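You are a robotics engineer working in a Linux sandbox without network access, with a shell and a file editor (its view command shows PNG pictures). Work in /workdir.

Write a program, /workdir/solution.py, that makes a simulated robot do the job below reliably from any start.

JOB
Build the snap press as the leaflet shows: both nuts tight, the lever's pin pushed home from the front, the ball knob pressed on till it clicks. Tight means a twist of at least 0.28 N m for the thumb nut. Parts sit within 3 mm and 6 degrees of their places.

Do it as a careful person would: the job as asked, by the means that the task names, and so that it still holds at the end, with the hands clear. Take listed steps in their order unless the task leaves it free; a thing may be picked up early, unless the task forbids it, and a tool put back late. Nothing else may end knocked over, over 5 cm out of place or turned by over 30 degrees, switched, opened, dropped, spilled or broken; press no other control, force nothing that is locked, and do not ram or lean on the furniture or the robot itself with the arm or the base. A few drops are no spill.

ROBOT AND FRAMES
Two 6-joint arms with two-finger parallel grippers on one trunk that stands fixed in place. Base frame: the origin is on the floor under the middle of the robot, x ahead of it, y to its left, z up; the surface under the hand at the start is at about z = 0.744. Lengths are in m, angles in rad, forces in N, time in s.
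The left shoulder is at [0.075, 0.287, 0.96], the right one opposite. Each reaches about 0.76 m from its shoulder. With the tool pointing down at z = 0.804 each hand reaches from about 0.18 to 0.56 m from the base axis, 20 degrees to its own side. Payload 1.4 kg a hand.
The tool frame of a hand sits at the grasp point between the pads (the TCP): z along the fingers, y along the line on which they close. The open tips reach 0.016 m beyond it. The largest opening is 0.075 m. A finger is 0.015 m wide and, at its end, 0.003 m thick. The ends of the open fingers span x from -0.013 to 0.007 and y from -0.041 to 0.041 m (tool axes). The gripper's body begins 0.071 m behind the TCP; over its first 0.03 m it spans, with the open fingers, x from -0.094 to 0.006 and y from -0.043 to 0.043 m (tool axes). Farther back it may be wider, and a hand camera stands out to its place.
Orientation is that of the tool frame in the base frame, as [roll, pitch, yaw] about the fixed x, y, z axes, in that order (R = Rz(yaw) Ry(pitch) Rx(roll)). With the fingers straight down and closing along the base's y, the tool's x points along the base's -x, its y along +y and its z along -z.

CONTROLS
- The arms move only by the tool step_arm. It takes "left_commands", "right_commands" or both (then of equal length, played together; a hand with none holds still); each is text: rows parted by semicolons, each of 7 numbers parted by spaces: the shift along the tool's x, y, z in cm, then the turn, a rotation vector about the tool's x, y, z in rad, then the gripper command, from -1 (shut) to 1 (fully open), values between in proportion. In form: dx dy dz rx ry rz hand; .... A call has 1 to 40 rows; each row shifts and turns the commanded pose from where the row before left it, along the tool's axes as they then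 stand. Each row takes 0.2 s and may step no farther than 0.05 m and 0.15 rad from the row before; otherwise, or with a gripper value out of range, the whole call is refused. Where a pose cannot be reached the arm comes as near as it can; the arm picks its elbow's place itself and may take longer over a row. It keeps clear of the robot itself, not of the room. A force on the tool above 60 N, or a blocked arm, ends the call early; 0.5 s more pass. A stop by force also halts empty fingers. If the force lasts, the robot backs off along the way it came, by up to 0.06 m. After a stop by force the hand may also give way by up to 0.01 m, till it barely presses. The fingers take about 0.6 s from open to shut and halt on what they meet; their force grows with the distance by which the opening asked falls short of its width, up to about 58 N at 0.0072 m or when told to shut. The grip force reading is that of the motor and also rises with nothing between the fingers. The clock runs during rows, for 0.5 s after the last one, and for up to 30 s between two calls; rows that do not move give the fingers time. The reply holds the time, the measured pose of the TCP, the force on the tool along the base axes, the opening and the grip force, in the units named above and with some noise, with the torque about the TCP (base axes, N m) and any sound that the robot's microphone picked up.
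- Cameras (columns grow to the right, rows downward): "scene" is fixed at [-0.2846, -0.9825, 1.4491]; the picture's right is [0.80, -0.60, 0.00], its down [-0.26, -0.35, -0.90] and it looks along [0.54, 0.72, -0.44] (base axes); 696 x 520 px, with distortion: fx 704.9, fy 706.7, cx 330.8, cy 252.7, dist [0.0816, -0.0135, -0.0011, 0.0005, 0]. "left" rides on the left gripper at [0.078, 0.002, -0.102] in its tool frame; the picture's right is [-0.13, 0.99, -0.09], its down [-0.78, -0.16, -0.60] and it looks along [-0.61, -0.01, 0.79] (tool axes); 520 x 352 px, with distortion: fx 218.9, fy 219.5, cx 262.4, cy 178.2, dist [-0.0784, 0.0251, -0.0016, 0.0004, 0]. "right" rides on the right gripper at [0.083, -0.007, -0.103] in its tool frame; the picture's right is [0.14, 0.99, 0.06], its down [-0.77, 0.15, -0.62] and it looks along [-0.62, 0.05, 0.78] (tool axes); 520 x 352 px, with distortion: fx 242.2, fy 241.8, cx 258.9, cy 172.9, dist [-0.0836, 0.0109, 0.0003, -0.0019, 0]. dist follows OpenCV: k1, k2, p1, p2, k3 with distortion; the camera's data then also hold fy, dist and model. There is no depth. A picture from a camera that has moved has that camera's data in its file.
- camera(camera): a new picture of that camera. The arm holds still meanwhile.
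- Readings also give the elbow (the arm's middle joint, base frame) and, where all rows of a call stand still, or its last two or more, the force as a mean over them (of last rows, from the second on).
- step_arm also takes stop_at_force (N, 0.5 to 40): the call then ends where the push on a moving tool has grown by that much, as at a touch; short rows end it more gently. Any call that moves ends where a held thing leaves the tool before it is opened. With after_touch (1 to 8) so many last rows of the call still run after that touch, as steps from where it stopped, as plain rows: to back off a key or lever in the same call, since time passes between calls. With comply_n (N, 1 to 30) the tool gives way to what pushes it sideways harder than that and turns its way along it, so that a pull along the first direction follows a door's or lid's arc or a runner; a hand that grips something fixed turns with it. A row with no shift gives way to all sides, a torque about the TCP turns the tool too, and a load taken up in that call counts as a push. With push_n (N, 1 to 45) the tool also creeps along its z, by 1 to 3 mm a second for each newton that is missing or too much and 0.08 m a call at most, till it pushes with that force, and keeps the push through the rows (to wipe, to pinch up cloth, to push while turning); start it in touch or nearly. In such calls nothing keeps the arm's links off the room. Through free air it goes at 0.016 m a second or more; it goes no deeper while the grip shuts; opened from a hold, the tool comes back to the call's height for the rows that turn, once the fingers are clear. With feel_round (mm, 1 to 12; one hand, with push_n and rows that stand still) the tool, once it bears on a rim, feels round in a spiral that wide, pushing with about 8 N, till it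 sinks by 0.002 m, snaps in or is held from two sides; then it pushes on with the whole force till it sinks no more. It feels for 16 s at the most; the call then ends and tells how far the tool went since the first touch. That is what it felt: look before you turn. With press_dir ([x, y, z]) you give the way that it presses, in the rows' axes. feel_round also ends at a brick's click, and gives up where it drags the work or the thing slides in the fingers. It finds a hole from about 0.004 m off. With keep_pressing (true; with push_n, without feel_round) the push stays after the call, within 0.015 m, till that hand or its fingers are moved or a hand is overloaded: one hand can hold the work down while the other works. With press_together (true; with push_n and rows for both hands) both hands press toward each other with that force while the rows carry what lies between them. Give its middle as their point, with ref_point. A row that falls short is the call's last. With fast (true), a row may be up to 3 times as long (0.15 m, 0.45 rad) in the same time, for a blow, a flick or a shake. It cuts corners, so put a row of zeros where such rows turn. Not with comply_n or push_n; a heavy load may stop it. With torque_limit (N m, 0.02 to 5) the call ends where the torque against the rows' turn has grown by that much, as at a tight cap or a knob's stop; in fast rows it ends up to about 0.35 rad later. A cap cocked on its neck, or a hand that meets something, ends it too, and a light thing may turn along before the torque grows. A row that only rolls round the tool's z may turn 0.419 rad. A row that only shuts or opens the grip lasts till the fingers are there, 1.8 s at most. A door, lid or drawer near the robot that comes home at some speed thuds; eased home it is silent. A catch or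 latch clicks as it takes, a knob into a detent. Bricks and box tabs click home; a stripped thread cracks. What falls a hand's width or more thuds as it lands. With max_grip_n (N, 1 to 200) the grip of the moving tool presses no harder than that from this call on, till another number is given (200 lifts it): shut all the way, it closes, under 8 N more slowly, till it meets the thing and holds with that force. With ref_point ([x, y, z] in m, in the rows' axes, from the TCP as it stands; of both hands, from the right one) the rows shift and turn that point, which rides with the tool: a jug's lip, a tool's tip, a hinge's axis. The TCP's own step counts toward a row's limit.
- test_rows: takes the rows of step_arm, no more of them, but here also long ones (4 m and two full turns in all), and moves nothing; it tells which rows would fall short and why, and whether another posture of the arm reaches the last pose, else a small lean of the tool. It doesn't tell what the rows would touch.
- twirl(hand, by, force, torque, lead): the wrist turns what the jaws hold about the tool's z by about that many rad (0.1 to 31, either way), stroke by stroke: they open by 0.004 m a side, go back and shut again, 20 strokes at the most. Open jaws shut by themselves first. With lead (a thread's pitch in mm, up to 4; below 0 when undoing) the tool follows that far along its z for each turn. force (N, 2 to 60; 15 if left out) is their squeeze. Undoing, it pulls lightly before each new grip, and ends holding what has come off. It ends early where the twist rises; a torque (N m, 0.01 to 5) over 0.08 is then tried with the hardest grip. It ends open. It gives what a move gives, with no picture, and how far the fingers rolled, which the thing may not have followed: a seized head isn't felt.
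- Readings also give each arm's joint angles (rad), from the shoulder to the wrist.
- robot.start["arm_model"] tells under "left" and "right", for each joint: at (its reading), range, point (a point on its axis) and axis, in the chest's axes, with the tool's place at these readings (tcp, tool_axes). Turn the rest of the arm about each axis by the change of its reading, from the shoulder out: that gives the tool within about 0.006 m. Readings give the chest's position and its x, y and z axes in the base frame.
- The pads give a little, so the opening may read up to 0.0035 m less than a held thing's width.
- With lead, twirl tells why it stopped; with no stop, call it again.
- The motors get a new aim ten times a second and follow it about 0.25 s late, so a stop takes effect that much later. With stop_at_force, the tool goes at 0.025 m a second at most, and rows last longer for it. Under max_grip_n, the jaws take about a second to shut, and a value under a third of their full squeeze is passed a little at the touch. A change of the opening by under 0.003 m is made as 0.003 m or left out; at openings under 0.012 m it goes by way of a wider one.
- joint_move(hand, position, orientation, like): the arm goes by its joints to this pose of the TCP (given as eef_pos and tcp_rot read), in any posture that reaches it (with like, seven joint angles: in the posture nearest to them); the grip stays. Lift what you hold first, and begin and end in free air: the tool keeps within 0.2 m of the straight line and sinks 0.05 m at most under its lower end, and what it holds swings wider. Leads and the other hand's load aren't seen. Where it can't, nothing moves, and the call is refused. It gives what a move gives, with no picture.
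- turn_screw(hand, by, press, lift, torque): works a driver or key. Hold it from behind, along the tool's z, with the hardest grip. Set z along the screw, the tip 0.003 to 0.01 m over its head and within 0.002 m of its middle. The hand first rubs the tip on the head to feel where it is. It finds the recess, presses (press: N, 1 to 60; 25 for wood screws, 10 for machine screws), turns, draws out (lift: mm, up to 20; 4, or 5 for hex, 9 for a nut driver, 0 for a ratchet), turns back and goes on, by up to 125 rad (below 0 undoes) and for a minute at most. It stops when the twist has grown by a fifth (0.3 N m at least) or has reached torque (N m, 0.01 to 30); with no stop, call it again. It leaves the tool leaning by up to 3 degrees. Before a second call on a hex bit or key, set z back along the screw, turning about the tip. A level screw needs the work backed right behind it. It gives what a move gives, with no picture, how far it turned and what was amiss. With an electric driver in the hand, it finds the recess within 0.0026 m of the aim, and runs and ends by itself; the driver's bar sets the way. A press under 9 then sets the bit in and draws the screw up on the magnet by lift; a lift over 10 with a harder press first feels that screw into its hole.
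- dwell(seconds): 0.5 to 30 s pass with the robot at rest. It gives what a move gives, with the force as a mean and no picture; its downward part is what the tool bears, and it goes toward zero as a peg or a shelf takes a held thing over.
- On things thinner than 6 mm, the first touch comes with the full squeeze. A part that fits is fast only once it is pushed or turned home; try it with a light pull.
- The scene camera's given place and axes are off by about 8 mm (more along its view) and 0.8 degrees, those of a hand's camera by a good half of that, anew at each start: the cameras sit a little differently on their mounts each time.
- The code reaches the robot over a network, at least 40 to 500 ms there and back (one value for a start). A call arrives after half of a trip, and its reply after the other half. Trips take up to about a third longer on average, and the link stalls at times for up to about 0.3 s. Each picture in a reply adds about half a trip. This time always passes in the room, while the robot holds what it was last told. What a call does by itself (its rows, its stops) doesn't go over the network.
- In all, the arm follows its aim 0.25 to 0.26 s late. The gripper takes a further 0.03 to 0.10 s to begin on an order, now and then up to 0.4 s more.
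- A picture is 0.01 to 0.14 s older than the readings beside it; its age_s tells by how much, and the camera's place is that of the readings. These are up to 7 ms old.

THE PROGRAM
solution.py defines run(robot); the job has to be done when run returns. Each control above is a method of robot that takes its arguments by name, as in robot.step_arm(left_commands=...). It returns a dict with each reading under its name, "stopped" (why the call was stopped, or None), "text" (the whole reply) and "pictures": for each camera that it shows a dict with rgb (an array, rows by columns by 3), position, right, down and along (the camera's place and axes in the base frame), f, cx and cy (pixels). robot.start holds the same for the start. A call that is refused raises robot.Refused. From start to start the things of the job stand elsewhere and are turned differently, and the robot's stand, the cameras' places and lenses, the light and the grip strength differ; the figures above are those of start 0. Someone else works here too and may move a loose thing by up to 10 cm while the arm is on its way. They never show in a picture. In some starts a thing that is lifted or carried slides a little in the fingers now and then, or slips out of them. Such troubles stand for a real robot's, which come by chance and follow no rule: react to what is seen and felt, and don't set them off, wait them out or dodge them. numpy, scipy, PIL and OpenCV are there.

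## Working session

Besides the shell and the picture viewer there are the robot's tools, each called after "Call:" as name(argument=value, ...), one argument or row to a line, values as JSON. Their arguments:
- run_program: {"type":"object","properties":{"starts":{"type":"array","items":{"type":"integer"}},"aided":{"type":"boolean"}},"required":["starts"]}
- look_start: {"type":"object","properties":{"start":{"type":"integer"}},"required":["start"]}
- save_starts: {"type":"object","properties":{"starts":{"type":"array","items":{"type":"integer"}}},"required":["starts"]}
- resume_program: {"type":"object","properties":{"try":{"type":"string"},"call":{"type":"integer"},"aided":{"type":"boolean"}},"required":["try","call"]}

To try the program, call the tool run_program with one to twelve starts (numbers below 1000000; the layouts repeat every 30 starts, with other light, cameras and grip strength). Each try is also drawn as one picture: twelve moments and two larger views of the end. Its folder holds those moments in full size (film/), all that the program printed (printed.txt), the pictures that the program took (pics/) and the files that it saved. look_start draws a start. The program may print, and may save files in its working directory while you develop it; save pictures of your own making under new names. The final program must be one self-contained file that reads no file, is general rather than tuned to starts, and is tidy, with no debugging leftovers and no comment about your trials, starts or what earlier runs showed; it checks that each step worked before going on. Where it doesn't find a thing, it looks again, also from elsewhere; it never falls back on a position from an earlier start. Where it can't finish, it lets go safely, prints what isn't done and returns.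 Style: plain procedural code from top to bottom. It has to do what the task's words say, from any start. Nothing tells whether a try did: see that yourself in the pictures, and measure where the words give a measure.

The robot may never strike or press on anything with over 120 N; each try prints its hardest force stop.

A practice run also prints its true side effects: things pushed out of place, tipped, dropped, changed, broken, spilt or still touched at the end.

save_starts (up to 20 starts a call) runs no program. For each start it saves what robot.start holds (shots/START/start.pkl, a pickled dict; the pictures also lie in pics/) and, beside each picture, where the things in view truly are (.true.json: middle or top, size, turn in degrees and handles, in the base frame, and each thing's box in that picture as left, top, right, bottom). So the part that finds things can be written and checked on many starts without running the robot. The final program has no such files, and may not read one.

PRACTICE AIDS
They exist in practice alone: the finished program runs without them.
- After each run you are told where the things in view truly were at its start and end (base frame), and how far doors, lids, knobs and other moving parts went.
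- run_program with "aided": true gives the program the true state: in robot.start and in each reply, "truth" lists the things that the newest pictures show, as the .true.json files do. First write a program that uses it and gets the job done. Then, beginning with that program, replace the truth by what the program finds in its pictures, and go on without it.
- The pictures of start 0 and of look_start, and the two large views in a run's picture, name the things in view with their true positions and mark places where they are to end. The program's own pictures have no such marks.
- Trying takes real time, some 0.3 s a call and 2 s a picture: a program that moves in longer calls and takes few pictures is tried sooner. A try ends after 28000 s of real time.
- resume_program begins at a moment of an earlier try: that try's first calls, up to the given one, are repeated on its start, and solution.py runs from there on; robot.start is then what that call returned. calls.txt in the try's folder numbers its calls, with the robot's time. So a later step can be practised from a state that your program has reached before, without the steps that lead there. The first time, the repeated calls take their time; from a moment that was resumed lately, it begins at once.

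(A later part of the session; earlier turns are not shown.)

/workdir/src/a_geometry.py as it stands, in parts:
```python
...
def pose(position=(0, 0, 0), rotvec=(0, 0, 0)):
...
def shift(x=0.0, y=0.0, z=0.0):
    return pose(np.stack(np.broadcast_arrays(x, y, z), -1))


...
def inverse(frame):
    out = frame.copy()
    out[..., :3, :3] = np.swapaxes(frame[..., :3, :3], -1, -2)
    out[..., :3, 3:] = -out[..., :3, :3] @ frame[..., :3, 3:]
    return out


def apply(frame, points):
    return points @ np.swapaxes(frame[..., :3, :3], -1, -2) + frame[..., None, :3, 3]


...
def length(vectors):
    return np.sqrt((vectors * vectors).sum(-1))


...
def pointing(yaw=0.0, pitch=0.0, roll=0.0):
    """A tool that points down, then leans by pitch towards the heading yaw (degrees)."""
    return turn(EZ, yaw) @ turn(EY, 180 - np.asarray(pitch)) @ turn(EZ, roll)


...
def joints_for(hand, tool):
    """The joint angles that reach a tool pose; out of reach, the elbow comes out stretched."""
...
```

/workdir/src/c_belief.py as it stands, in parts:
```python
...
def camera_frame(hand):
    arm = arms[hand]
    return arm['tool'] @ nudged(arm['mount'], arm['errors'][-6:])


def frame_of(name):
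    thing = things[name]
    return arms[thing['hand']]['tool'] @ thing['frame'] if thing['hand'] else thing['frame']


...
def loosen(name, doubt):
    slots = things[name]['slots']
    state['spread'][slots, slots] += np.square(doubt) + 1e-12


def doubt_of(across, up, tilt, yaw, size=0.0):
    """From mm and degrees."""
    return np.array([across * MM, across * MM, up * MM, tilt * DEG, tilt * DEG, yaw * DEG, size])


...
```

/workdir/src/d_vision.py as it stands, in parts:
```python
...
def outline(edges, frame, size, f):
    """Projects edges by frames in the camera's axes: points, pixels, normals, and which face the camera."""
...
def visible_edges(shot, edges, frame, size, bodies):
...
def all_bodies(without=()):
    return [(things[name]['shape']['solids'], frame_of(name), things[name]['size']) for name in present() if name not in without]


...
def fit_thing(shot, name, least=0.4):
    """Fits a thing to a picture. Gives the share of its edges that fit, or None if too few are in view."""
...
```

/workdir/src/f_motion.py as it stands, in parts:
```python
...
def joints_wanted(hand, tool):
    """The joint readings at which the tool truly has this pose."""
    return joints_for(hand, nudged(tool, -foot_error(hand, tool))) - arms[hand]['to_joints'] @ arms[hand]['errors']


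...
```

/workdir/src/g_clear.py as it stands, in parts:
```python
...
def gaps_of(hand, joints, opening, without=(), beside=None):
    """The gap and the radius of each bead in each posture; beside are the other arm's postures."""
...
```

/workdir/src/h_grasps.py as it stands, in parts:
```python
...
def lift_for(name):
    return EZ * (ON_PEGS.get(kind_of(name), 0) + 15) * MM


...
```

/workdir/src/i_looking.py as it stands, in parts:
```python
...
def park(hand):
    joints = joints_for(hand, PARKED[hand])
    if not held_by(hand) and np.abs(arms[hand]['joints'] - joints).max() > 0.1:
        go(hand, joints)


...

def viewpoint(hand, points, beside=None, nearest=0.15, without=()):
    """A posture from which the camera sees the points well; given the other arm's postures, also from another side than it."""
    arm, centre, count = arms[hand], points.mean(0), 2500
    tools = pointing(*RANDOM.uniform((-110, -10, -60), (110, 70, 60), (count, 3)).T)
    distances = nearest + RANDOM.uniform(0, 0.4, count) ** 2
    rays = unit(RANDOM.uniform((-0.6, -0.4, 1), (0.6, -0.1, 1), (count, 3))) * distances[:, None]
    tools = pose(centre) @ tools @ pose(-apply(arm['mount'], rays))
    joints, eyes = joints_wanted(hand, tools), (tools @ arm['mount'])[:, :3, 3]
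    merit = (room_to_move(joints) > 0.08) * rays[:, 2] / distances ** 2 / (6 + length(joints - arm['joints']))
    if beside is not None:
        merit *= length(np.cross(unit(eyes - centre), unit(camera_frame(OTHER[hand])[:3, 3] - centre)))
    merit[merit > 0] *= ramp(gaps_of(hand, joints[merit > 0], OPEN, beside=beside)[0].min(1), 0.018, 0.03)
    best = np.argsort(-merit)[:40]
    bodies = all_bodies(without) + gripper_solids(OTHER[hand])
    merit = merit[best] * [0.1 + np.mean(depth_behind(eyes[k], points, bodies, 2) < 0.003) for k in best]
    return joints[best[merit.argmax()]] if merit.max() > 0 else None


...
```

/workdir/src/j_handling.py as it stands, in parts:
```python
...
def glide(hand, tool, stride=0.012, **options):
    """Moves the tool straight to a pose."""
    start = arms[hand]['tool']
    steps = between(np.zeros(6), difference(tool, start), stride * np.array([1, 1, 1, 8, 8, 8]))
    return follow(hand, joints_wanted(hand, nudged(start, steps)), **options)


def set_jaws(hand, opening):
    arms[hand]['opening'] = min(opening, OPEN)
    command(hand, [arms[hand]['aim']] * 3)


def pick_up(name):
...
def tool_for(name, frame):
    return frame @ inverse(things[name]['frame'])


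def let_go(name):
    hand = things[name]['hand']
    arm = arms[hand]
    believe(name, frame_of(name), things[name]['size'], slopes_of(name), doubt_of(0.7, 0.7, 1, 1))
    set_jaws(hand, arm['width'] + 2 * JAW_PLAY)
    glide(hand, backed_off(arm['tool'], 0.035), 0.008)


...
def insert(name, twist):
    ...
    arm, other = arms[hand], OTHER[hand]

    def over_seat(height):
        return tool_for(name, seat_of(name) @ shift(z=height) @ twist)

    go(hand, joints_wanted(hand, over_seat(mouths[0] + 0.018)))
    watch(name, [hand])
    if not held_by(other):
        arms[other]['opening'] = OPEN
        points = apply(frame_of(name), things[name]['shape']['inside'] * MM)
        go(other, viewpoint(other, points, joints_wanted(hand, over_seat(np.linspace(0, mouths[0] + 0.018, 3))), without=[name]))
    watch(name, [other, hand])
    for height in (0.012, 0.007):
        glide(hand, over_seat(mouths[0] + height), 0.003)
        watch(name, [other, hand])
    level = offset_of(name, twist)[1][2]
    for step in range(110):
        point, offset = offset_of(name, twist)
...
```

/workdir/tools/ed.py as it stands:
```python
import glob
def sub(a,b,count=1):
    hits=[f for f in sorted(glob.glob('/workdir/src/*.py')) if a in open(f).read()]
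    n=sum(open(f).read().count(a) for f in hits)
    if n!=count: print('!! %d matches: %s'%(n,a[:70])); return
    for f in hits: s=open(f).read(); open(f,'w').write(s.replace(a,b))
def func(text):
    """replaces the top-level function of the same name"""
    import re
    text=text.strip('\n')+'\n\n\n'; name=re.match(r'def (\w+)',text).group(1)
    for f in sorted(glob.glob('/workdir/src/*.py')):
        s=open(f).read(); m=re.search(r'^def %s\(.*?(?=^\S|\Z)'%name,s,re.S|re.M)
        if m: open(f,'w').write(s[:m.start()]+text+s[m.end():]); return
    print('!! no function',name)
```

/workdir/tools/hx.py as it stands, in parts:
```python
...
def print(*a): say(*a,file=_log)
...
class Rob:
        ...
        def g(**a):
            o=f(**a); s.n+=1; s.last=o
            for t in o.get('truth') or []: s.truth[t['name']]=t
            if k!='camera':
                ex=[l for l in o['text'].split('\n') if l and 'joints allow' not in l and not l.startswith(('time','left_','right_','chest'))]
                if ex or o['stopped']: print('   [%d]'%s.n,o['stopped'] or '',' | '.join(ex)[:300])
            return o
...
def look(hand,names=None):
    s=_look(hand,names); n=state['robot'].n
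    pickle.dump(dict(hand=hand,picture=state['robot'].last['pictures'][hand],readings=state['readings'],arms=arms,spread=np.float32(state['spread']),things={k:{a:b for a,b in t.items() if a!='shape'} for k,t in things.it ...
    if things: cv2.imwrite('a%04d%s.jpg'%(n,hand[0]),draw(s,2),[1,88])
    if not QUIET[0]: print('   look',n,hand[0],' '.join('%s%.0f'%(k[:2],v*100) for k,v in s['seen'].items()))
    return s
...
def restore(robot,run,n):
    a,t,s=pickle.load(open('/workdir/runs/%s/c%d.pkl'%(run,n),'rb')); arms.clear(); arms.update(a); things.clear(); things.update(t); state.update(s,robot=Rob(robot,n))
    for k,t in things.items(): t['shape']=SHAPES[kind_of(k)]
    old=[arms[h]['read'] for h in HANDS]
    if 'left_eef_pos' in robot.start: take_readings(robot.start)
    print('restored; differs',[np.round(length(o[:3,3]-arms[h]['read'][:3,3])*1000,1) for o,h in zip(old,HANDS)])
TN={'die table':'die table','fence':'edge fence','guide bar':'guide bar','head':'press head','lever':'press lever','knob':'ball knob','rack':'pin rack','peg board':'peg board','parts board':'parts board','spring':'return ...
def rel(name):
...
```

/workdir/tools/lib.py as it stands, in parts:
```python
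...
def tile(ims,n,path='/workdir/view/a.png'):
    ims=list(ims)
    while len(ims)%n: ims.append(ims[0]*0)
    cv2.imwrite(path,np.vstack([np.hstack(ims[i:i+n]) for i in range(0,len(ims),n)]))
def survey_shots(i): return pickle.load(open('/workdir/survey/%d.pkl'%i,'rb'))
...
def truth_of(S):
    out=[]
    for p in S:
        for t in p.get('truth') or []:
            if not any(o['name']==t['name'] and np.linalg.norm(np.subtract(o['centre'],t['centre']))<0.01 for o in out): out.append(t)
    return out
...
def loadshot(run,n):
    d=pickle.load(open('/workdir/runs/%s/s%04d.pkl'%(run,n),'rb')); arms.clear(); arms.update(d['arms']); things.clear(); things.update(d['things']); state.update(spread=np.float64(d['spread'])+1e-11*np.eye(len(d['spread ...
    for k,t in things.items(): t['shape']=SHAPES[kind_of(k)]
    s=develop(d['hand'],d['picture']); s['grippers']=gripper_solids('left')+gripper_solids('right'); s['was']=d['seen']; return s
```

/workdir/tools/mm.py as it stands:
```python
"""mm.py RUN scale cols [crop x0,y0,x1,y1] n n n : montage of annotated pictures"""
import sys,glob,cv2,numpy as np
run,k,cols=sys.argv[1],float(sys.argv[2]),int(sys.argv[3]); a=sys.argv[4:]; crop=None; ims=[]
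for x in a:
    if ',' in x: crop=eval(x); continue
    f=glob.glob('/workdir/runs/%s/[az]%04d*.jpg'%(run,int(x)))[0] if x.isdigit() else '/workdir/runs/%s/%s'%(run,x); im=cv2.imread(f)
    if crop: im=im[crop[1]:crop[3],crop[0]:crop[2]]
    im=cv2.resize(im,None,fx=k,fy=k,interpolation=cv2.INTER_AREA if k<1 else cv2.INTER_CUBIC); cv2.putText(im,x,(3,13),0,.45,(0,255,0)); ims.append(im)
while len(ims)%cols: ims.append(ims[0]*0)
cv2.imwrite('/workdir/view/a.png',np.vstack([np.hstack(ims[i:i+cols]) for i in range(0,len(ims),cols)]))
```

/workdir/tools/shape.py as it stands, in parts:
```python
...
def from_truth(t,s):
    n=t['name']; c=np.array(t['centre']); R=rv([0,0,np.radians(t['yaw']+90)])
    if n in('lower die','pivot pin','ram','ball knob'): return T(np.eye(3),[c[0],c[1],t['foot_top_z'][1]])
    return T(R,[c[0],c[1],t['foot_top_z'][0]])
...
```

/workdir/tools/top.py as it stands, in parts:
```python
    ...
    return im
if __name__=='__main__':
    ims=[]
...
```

```bash
cd /workdir/runs; grep -v look 018_start16/log.txt | head -62; grep look 018_start16/log.txt | sed -n '11,32p;44,54p' | cut -c9- | tr '\n' '|'; cd ../tools; python mm.py 018_start0 0.5 3 16 18 20 $(ls ../runs/018_start0/a*.jpg | tail -n 2 | sed 's/.*a0*\([0-9]*\).\.jpg/\1/') $(ls ../runs/018_start16/a*.jpg | tail -n 1 | sed 's/.*a0*\([0-9]*\).\.jpg/\1/')
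```

```text
CHECKPOINT 20 die table t=28
grip die table left cost 5.1 w 50.4 50.0 s 0.971 [ 0.6  0.7 -0.3 -2.6 -1.9  2.8]
carry die table inf
grip die table left cost 2.9 w 50.4 50.0 s 0.968 [-0.2 -0.5  0.7 -2.5  7.5  0.4]
carry die table 0.9223017581092855
   0 [-0.  -0.8 19.5] [-0.3  0.1 -0.2] lv 19.5 [-0.3 -1.1 -0.5]
   1 [-0.  -0.8 18.9] [-0.3  0.1 -0.2] lv 18.3 [ 0.6 -0.5  0.1]
   2 [-0.  -0.8 18.5] [-0.2  0.1 -0.2] lv 17.1 [-0.8 -0.1 -0.9]
   3 [-1.4  0.1 15.7] [-0.2  0.3 -0.2] lv 15.9 [-0.2  0.3 -0.3]
   4 [-1.7  0.4 14.6] [-0.1  0.4 -0.2] lv 14.5 [-1.4  0.   0. ]
   5 [-1.1  0.2 13.9] [-0.1  0.4 -0.1] lv 13.3 [-2.   1.1 -0.9]
   6 [-0.9  0.1 13.3] [-0.1  0.3 -0.1] lv 12.1 [-1.3  0.3 -1.3]
   7 [-0.  -0.4  9.3] [ 0.1  0.6 -0.1] lv 10.9 [-0.8 -0.7 -1.2]
   8 [0.4 0.  8.8] [-0.   0.5 -0. ] lv 6.3 [-0.2  0.  -0.3]
   9 [ 0.4 -0.   7.3] [-0.1  0.4  0. ] lv 3.3 [-0.4  0.7 -1.5]
   10 [ 0.2 -0.3  6.3] [-0.2  0.4  0. ] lv 1.3 [ 0.2  0.4 -0.9]
   11 [-0.2  0.   4.6] [-0.1  0.6  0. ] lv 0.3 [-1.4  0.4 -0.8]
   12 [-0.   0.   3.4] [-0.2  0.5  0. ] lv -1.4 [-0.1 -0.4 -0.6]
   13 [-0.1  0.   1.8] [-0.3  0.4  0. ] lv -2.6 [0.2 0.3 0. ]
   14 [-0.1  0.1  1.5] [-0.3  0.4  0.1] lv -3.8 [ 0.2 -0.9 -0.8]
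   15 [-0.2  0.2  0.9] [-0.3  0.5  0.1] lv -4.5 [-1.   0.1 -0.6]
placed die table [ 0.18  0.06  0.71  0.04 -0.26  0.46]
CHECKPOINT 91 lower die t=150
grip lower die right cost 0.4 w 21.3 20.3 s 0.966 [ 2.  -0.4  1.4 -0.6 -6.6 -5.1]
carry lower die 0.1518043187273473
   0 [-2.8 -0.8 15.2] [-0.3  0.2  0.2] lv 15.2 [ 0.5  0.  -0.5]
   1 [ 0.2  1.3 18.1] [ 0.1 -0.2  0.2] lv 14.0 [-3.5 -2.4  0.4]
   2 [ 0.2  1.2 18.2] [-0.  -0.1  0.3] lv 12.8 [-2.2 -0.7 -0.1]
   3 [-0.7 -0.3 15.7] [-0.1  0.   0.3] lv 12.2 [-0.5 -0.3  0.2]
   4 [-0.3 -0.2 14.4] [-0.1 -0.1  0.3] lv 11.0 [-0.5 -0.2 -0.4]
   5 [-0.  -0.2 14.6] [-0.2 -0.2  0.3] lv 9.8 [-1.2  0.4 -0.7]
   6 [ 0.8  0.2 14.9] [-0.2 -0.4  0.3] lv 8.6 [-0.8  0.3 -0.5]
   7 [-0.1 -0.  13.5] [-0.1 -0.3 -0. ] lv 8.9 [-1.6 -1.1 -0.2]
   8 [-0.3 -0.3 13. ] [-0.2 -0.2 -0.1] lv 7.7 [-1.  -1.2 -0.2]
   9 [ 1.5  1.1 14.4] [-0.3 -0.2 -0.1] lv 7.0 [-1.6 -1.4 -1.3]
   10 [ 1.4  1.3 14.6] [-0.2 -0.1 -0.1] lv 8.4 [ 1.5  1.  -0.9]
   11 [-0.8 -0.3 11.6] [-0.4  0.3 -0.1] lv 8.6 [ 1.  -0.2 -0.7]
   12 [-0.5 -0.4 11.5] [-0.3  0.3 -0.1] lv 7.4 [-0.6  0.4  0.7]
   13 [-0.4 -0.4 11.4] [-0.3  0.3 -0.1] lv 6.2 [-0.6 -1.1 -0.5]
   14 [ 2.   1.  10.9] [-0.  -0.3 -0.1] lv 5.4 [-0.2 -0.1  1.1]
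   15 [0.6 0.3 9.7] [-0.1 -0.1 -0.1] lv 4.9 [1.3 0.4 0. ]
   16 [1.  0.2 8.3] [-0.1 -0.2 -0.1] lv 3.7 [ 1.6  0.4 -0.2]
   17 [1.2 0.5 8. ] [ 0.1 -0.5 -0.1] lv 2.3 [2.  0.8 2.1]
   18 [1.1 0.4 7.9] [ 0.1 -0.5 -0.1] lv 2.0 [1.8 0.2 1. ]
   19 [1.2 0.5 7.8] [ 0.1 -0.5 -0.1] lv 1.9 [ 1.   1.7 -0.4]
   20 [1.2 0.3 7.7] [ 0.2 -0.6 -0.1] lv 1.8 [ 1.9 -0.1  3. ]
   21 [1.  0.5 7.9] [ 0.3 -0.6 -0.1] lv 1.7 [2.7 0.7 2.2]
   22 [1.2 0.3 7.9] [ 0.4 -0.9 -0.1] lv 1.9 [2.5 0.6 3.2]
   23 [1.3 0.2 7.7] [ 0.5 -1.1 -0.1] lv 1.9 [3.4 0.3 2.8]
   24 [1.2 0.1 7.7] [ 0.5 -1.1 -0.1] lv 1.7 [1.2 0.6 1.5]
   25 [1.1 0.2 7.8] [ 0.7 -1.3 -0.2] lv 1.7 [1.4 0.7 2.4]
   26 [ 1.3 -0.   7.7] [ 0.6 -1.4 -0.2] lv 1.8 [2.3 1.4 3.2]
   27 [1.1 0.1 7.7] [ 0.7 -1.4 -0.2] lv 1.7 [3.2 0.3 1.9]
   28 [1.1 0.1 7.7] [ 0.7 -1.4 -0.2] lv 1.7 [ 1.7 -0.2  1. ]
   29 [1.1 0.  7.7] [ 0.7 -1.5 -0.4] lv 1.7 [3.2 0.9 1.2]
   30 [1.1 0.  7.8] [ 0.8 -1.7 -0.4] lv 1.7 [3.3 0.7 2. ]
   31 [1.1 0.  7.8] [ 0.8 -1.7 -0.4] lv 1.8 [ 2.4  1.  -0.1]
   32 [ 1.1 -0.1  8.1] [ 0.8 -1.8 -0.5] lv 1.8 [2.3 0.7 1.9]
   33 [ 0.7 -0.1  8.1] [ 0.9 -1.8 -0.6] lv 2.1 [3.9 0.9 1. ]
   34 [ 0.7 -0.1  8. ] [ 0.9 -1.8 -0.6] lv 2.1 [ 3.2  0.6 -0.1]
   35 [ 0.7 -0.2  8.1] [ 1.  -1.9 -0.7] lv 2.0 [3.5 1.1 0.3]
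   36 [ 0.8 -0.2  8.2] [ 1.1 -2.2 -0.7] lv 2.1 [2.8 1.1 1.9]
24 l di79|26 l di65|29 l di50|33 l di63|35 l ba46 sp40 pe64 nu48 nu73 gu69 le81 di68 kn33|40 l ba68 sp38 pe75 nu51 nu72 gu77 le84 di70 kn29|43 l ba72 gu82 le74 di79 kn81|45 l ba75 pe84 nu34 gu79 le79 di76 kn64|48 l pe81 nu70 gu77 le84 di59 kn45|52 l di74|54 l ba54 di67|57 r ba73 di79|58 l ba58 di74|60 r ba69 di79|61 l ba51 di79|63 r ba70 di66|64 l ba54 di76|66 l ba55 di75|68 l ba53 di74|70 l ba53 di74|72 l ba57 di73|73 r ba70 di68|112 r ba50 di71 lo61|114 l ba66 di66 lo34|115 r ba52 di69 lo59|117 l ba65 di63 lo43|118 r ba50 di68 lo46|120 r ba45 di52 lo54|122 r ba42 di72 lo51|124 r ba52 di69 lo49|126 r ba43 di68 lo44|127 l ba64 di65 lo53|129 r ba46 di69 lo47|Traceback (most recent call last):
  File "/workdir/tools/mm.py", line 6, in <module>
    f=glob.glob('/workdir/runs/%s/[az]%04d*.jpg'%(run,int(x)))[0] if x.isdigit() else '/workdir/runs/%s/%s'%(run,x); im=cv2.imread(f)
      ~~~~~~~~~~~~~~~~~~~~~~~~~~~~~~~~~~~~~~~~~~~~~~~~~~~~~~~~^^^
IndexError: list index out of range
```

View /workdir/view/a.png

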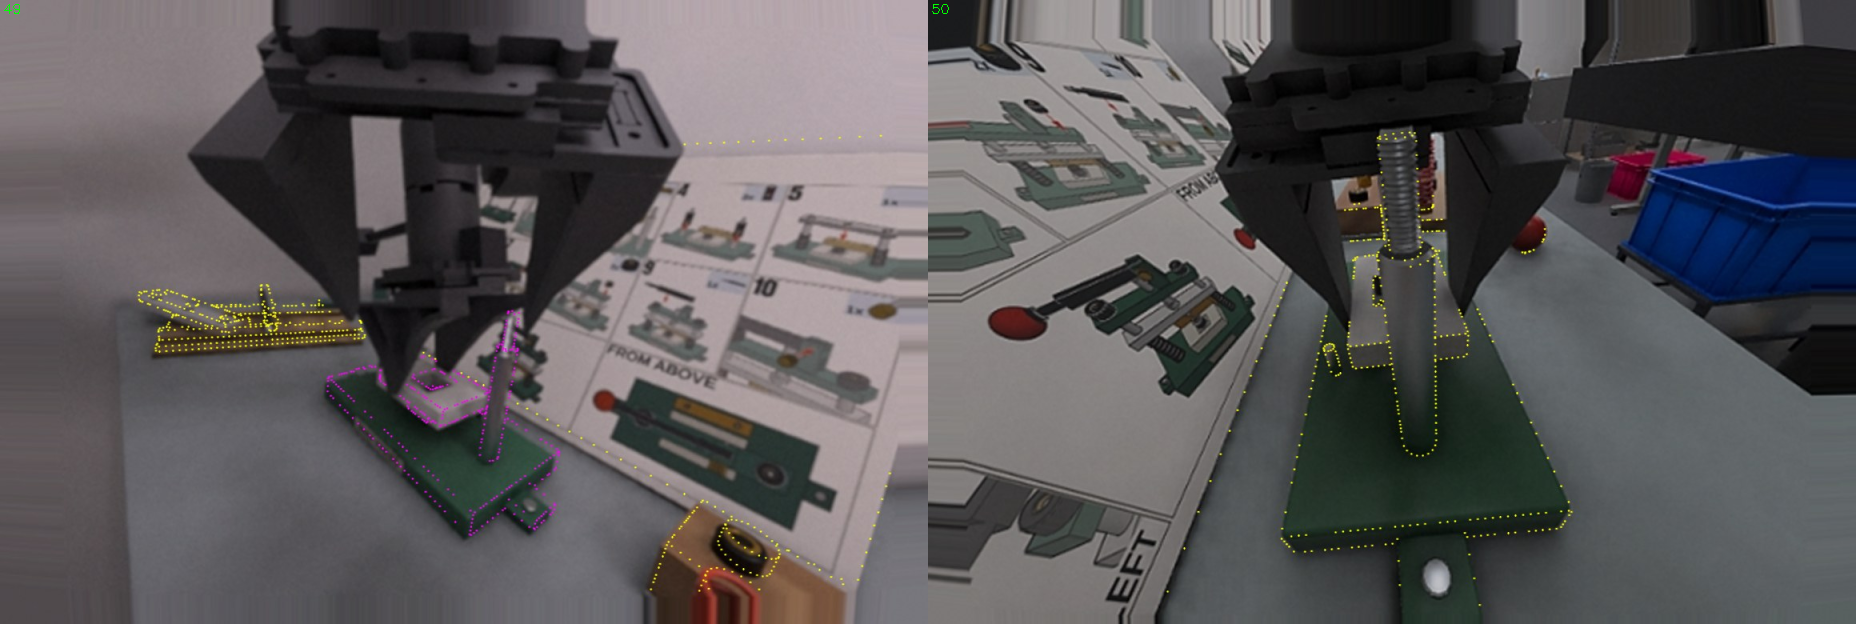

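```bash
cd /workdir/tools; sed -i "s|f=glob.glob('/workdir/runs/%s/\[az\]%04d\*.jpg'%(run,int(x)))\[0\] if|f=min(glob.glob('/workdir/runs/%s/a[0-9]*.jpg'%run),key=lambda f:abs(int(f[-9:-5])-int(x))) if|" mm.py; sed -i "s|    if ',' in x: crop=eval(x); continue|    if ',' in x: crop=eval(x); continue\n    if '_start' in x: run=x; continue|" mm.py; python mm.py 018_start16 1.4 3 360,250,800,580 100 105 115 117 126 127
```

```text
(no output)
```

View /workdir/view/a.png

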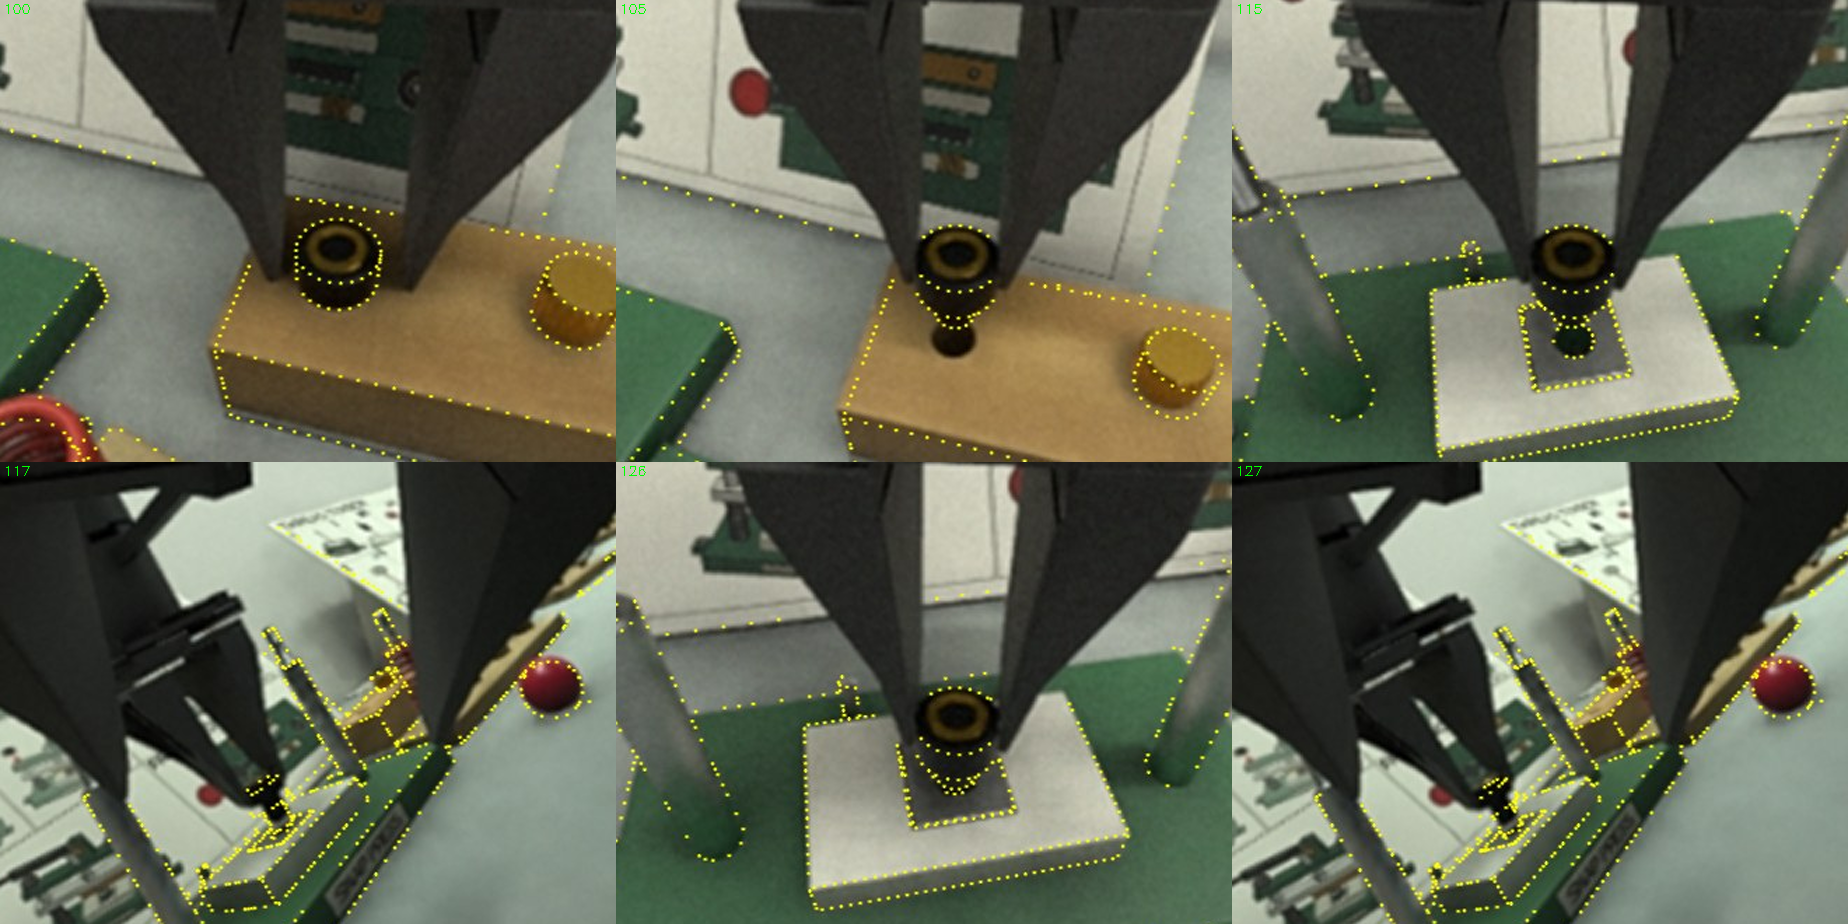

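```bash
cd /workdir/tools; python - <<'E'
from lib import *
import collections
D=collections.defaultdict(list); SS={}
for i in range(30):
    T=truth_of(survey_shots(i)); g=lambda n:[t for t in T if t['name']==n]
    s=SS[i]=max(g('guide bar')[0]['size'])/.176; z0=g('pin rack')[0]['foot_top_z'][0]
    for t in T:
        if t['tilt']<1 and t['centre'][1]>-0.45: D[t['name']].append(np.r_[sorted(t['size'][:2]),t['size'][2],np.array(t['foot_top_z'])-z0]/s*1000)
for k,v in D.items(): print(k,len(v),np.mean(v,0).round(2),np.std(v,0).round(1))
print({k:round(v,3) for k,v in SS.items()})
from ed import *
sub("def viewpoint(hand, points, beside=None, nearest=0.15,","def viewpoint(hand, points, beside=None, nearest=0.11,")
sub("(-0.6, -0.4, 1), (0.6, -0.1, 1)","(-0.7, -0.45, 1), (0.7, -0.1, 1)")
sub("* rays[:, 2] / distances ** 2 /","/ distances /")
sub("gaps_of(hand, joints[merit > 0], OPEN, beside","gaps_of(hand, joints[merit > 0], arm['opening'], beside")
sub("        arms[other]['opening'] = OPEN\n","        set_jaws(other, 0.008)\n")
E
cat > ../solution.py <<'E'
import sys; sys.path.insert(0,'/workdir/tools')
from hx import *
def run(robot):
    restore(robot,'018_start16',20)
    for h in HANDS: park(h)
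    for name in ('lower die','pin','ram','nut 1','spring 1','knob','fence','lever','head','guide bar'):
        try:
            F0=frame_of(name).copy(); h=pick_up(name); o=OTHER[h]; sg=np.sign(FOOT[h][1]); print('PART',name)
            set_jaws(o,0.008)
            for T in (shift(0.34,0.0,0.93)@pointing(-sg*45,20),shift(0.36,0.0,0.95)@pointing(-sg*70,75)):
                go(h,joints_for(h,T)); look(h,['base',name])
                for k in range(2):
                    q=viewpoint(o,apply(frame_of(name),things[name]['shape']['inside']*MM),None if k else arms[h]['joints'][None],0.085 if h=='right' else 0.12,without=[name])
                    go(o,q); look(o,['base',name])
                park(o)
            go(h,joints_wanted(h,pose(lift_for(name))@tool_for(name,F0))); glide(h,shift(z=.002)@tool_for(name,F0),.004); let_go(name); park(h)
        except Trouble as e: say(name,e)
E
```

```text
die table 30 [52.05 83.92 14.06  0.   13.89] [0.3 0.3 0.3 0.  0.4]
edge fence 28 [16.07 83.94 27.    0.07 27.  ] [0.3 0.3 0.3 0.3 0.4]
lower die 30 [21.99 21.99 24.01 22.99 47.  ] [0.3 0.3 0.3 0.4 0.3]
return spring 60 [20.24 21.27 49.99 23.98 73.97] [0.3 0.3 0.3 0.4 0.4]
guide bar 30 [ 29.95 176.    12.11  18.57  30.54] [0.3 0.  0.3 1.  0.9]
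ram 30 [20.03 20.03 87.97 10.12 98.09] [0.3 0.3 0.3 0.4 0.4]
pivot pin 30 [18.08 18.08 41.    9.16 50.06] [0.3 0.3 0.3 0.3 0.3]
thumb nut 60 [27.96 27.96 13.14 23.98 37.02] [0.3 0.3 0.3 0.4 0.4]
ball knob 30 [32.35 33.96 30.53  0.07 30.64] [0.3 0.3 0.3 0.3 0.4]
peg board 31 [ 53.97 212.74  28.96   0.    29.06] [10.6 17.7  0.3  0.   0.4]
parts board 30 [144.3  227.02  18.47   0.    18.57] [ 6.7 11.7  0.9  0.   1. ]
pin rack 30 [ 56.06 168.07  35.99   0.    36.02] [0.3 0.5 0.3 0.  0.4]
leaflet 19 [203.51 444.06 280.48   0.   280.48] [ 7.2 15.5  9.8  0.   9.5]
cone spring 9 [19.25 20.17 16.41 24.95 41.23] [1.1 1.3 1.1 1.6 2.6]
tension nut 8 [25.89 25.89 12.44 25.13 37.43] [1.6 1.6 0.9 1.6 2.3]
felt washer 11 [27.63 28.93  4.09 25.02 29.12] [1.8 1.5 0.1 1.5 1.7]
press head 12 [ 29.94 176.    58.32   7.3   65.62] [0.3 0.  0.2 8.7 8.8]
{0: 0.955, 1: 1.0, 2: 0.994, 3: 0.983, 4: 0.96, 5: 0.96, 6: 0.989, 7: 0.966, 8: 0.989, 9: 0.989, 10: 0.932, 11: 0.983, 12: 0.994, 13: 0.977, 14: 0.966, 15: 0.994, 16: 0.977, 17: 0.972, 18: 0.977, 19: 0.949, 20: 0.96, 21: 0.972, 22: 0.926, 23: 0.977, 24: 0.983, 25: 0.955, 26: 0.943, 27: 0.977, 28: 0.983, 29: 0.966}
```

Call:
resume_program(
  try="018_start16",
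  call=20,
)

```text
start 16: the program ran to its end; ended at 680 s after 294 calls; force stops 0; side effects: none; picture: runs/019_start16/film.png
truly, at the start (base frame, m): die table middle [0.665, 0.318, 0.752], turned -22.0 degrees; edge fence middle [0.49, -0.409, 0.758], turned 74.0 degrees; lower die middle [0.497, -0.179, 0.779], turned -158.0 degrees; return spring middle [0.425, -0.152, 0.793], turned -100.0 degrees; return spring middle [0.407, -0.26, 0.793], turned -100.0 degrees; guide bar middle [0.356, 0.258, 0.768], turned 93.0 degrees; ram middle [0.504, -0.292, 0.797], turned -127.0 degrees; press head middle [0.473, 0.397, 0.782], turned -100.0 degrees; press lever middle [0.41, 0.278, 0.771], turned 86.0 degrees; pivot pin middle [0.501, -0.236, 0.774], turned -54.0 degrees; thumb nut middle [0.416, -0.206, 0.775], turned -41.0 degrees; thumb nut middle [0.397, -0.313, 0.775], turned 111.0 degrees; ball knob middle [0.34, -0.132, 0.76], turned -83.0 degrees; cone spring middle [0.375, -0.535, 0.775], turned -114.0 degrees; tension disc middle [0.396, -0.487, 0.769], turned -114.0 degrees; tension nut middle [0.426, -0.558, 0.773], turned -114.0 degrees
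truly, at the end (base frame, m): 
knob no grasp reaches the knob
```

```bash
cd /workdir/runs; grep -A6 -B2 PART 019*/log.txt | sed 's/   look//' | tr '\n' '|' | sed 's/|--|/\n/g'; grep '^   \[' 019*/log.txt
```

```text
grip lower die right cost 0.3 w 21.3 20.3 s 0.969 [ 2.   0.   1.8 -1.1 16.4 -1.5]| 36 r lo56|PART lower die| 39 r ba73 lo71| 41 l ba69 lo64| 43 l ba77 lo64| 46 r lo69| 48 l ba67 lo50| 50 l ba65 lo35
grip pin right cost 3.0 w 17.4 16.1 s 0.970 [ 0.6 -1.1 -0.2  1.4 -1.3  1.4]| 68 r pi35|PART pin| 71 r ba72 pi63| 73 l ba65 pi55| 75 l ba61 pi61| 78 r pi62| 80 l ba65 pi45| 82 l ba67 pi40
grip ram right cost 0.8 w 11.6 10.9 s 0.970 [-0.4 -0.7 -0.6  3.2 -7.  -2.3]| 101 r ra54|PART ram| 104 r ba71 ra59| 106 l ba70 ra67| 108 l ba69 ra71| 111 r ra43| 113 l ra68| 115 l ba60 ra68
grip nut 1 right cost 0.3 w 25.6 26.2 s 0.970 [ 0.7 -0.2  0.   5.7 -2.7 -2.5]| 133 r nu55|PART nut 1| 136 r ba72 nu66| 138 l ba73 nu65| 140 l ba71 nu66| 143 r nu66| 145 l ba65 nu68| 147 l ba65 nu51
grip spring 1 right cost 0.6 w 19.8 19.2 s 0.970 [-0.6  1.  -0.5 -6.6 -0.3 -1.3]| 165 r sp69|PART spring 1| 168 r ba70 sp55| 170 l ba69 sp41| 172 l ba52 sp38| 175 r sp58| 177 l ba70 sp45| 179 l ba63 sp50
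grip fence right cost 1.3 w 15.5 15.0 s 0.969 [ 0.9  0.6 -0.5  3.8  1.9 -2.9]| 198 r fe67|PART fence| 201 r ba66 fe84| 203 l ba74 fe92| 205 l ba73 fe77| 208 r fe87| 210 l fe79| 213 l fe81
grip lever left cost 3.2 w 9.7 9.5 s 0.969 [ 0.5 -1.   0.   1.5 -1.2 -2.2]| 230 l le71|PART lever| 233 l ba67 le75| 235 r ba77 le89| 237 r le84| 240 l le74| 242 r ba68 le68| 244 r ba65 le58
grip head left cost 0.7 w 23.3 23.1 s 0.969 [ 0.5  0.3  0.  -7.1 -3.8  0.1]| 263 l he70|PART head| 266 l ba54 he73| 268 r ba69 he67| 270 r ba70 he68| 273 l he79| 275 r ba63 he59| 277 r ba66 he65
grip guide bar left cost 0.5 w 29.1 29.0 s 0.969 [ 0.6 -0.6  0.2 -2.8 -1.1  1.4]| 294 l gu78|PART guide bar| 297 l ba66 gu70| 299 r ba65 gu68| 301 r ba68 gu61| 304 l gu67| 306 r gu68| 308 r ba62 gu73|
```

```bash
cd /workdir/tools; cat > zoom.py <<'E'
from lib import *
def zoom(s,name,out=300,at=None,half=None,dots=True):
    t=things[name]; F=inverse(camera_frame(s['hand']))@frame_of(name); s['camera']=camera_frame(s['hand'])
    sh=t['shape']; c=apply(F,(np.array(at if at is not None else (sh['low']+sh['high'])/2)*MM*t['size'])[None])[0]; u=c[:2]/c[2]*s['f']+CANVAS/2
    r=(half or length(sh['high']-sh['low'])*0.48)*MM/c[2]*s['f']; k=out/2/r
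    M=np.array([[-k,0,out/2+k*u[0]],[0,-k,out/2+k*u[1]]]); im=cv2.warpAffine(s['rgb'][:,:,::-1].copy(),M,(out,out),flags=cv2.INTER_CUBIC); im=np.uint8(255*np.clip(im/255,0,1)**0.65)
    if dots:
        e=visible_edges(s,sh['edges'],frame_of(name),t['size'],all_bodies())
        if len(e):
            for a in outline(e,F,t['size'],s['f'])[1]: cv2.circle(im,tuple(np.round((M@np.r_[a,1])*8).astype(int).tolist()),7,(255,255,0),-1,cv2.LINE_AA,3)
    return im
def freefit(s,name,size=None):
    if size: things[name]['size']=size
    for d in(doubt_of(2,2,2,2),doubt_of(2,2,2,2)): loosen(name,d); sh=fit_thing(s,name,0.1)
    return sh
if __name__=='__main__':
    ims=[]
    for name,ns in eval(sys.argv[2]).items():
        for n in ns:
            s=loadshot(sys.argv[1],n); sh=freefit(s,name) if len(sys.argv)>4 else s['was'].get(name); im=zoom(s,name); cv2.putText(im,'%d %.2f'%(n,sh or 0),(3,12),0,.45,(0,255,0)); ims.append(im)
    tile(ims,int(sys.argv[3]))
E
python zoom.py 019_start16 "{'lower die':(39,41,43,46,48,50),'pin':(71,73,75,78,80,82),'nut 1':(136,138,140,143,145,147),'spring 1':(168,170,172,175,177,179)}" 6 fit
```

```text
(no output)
```

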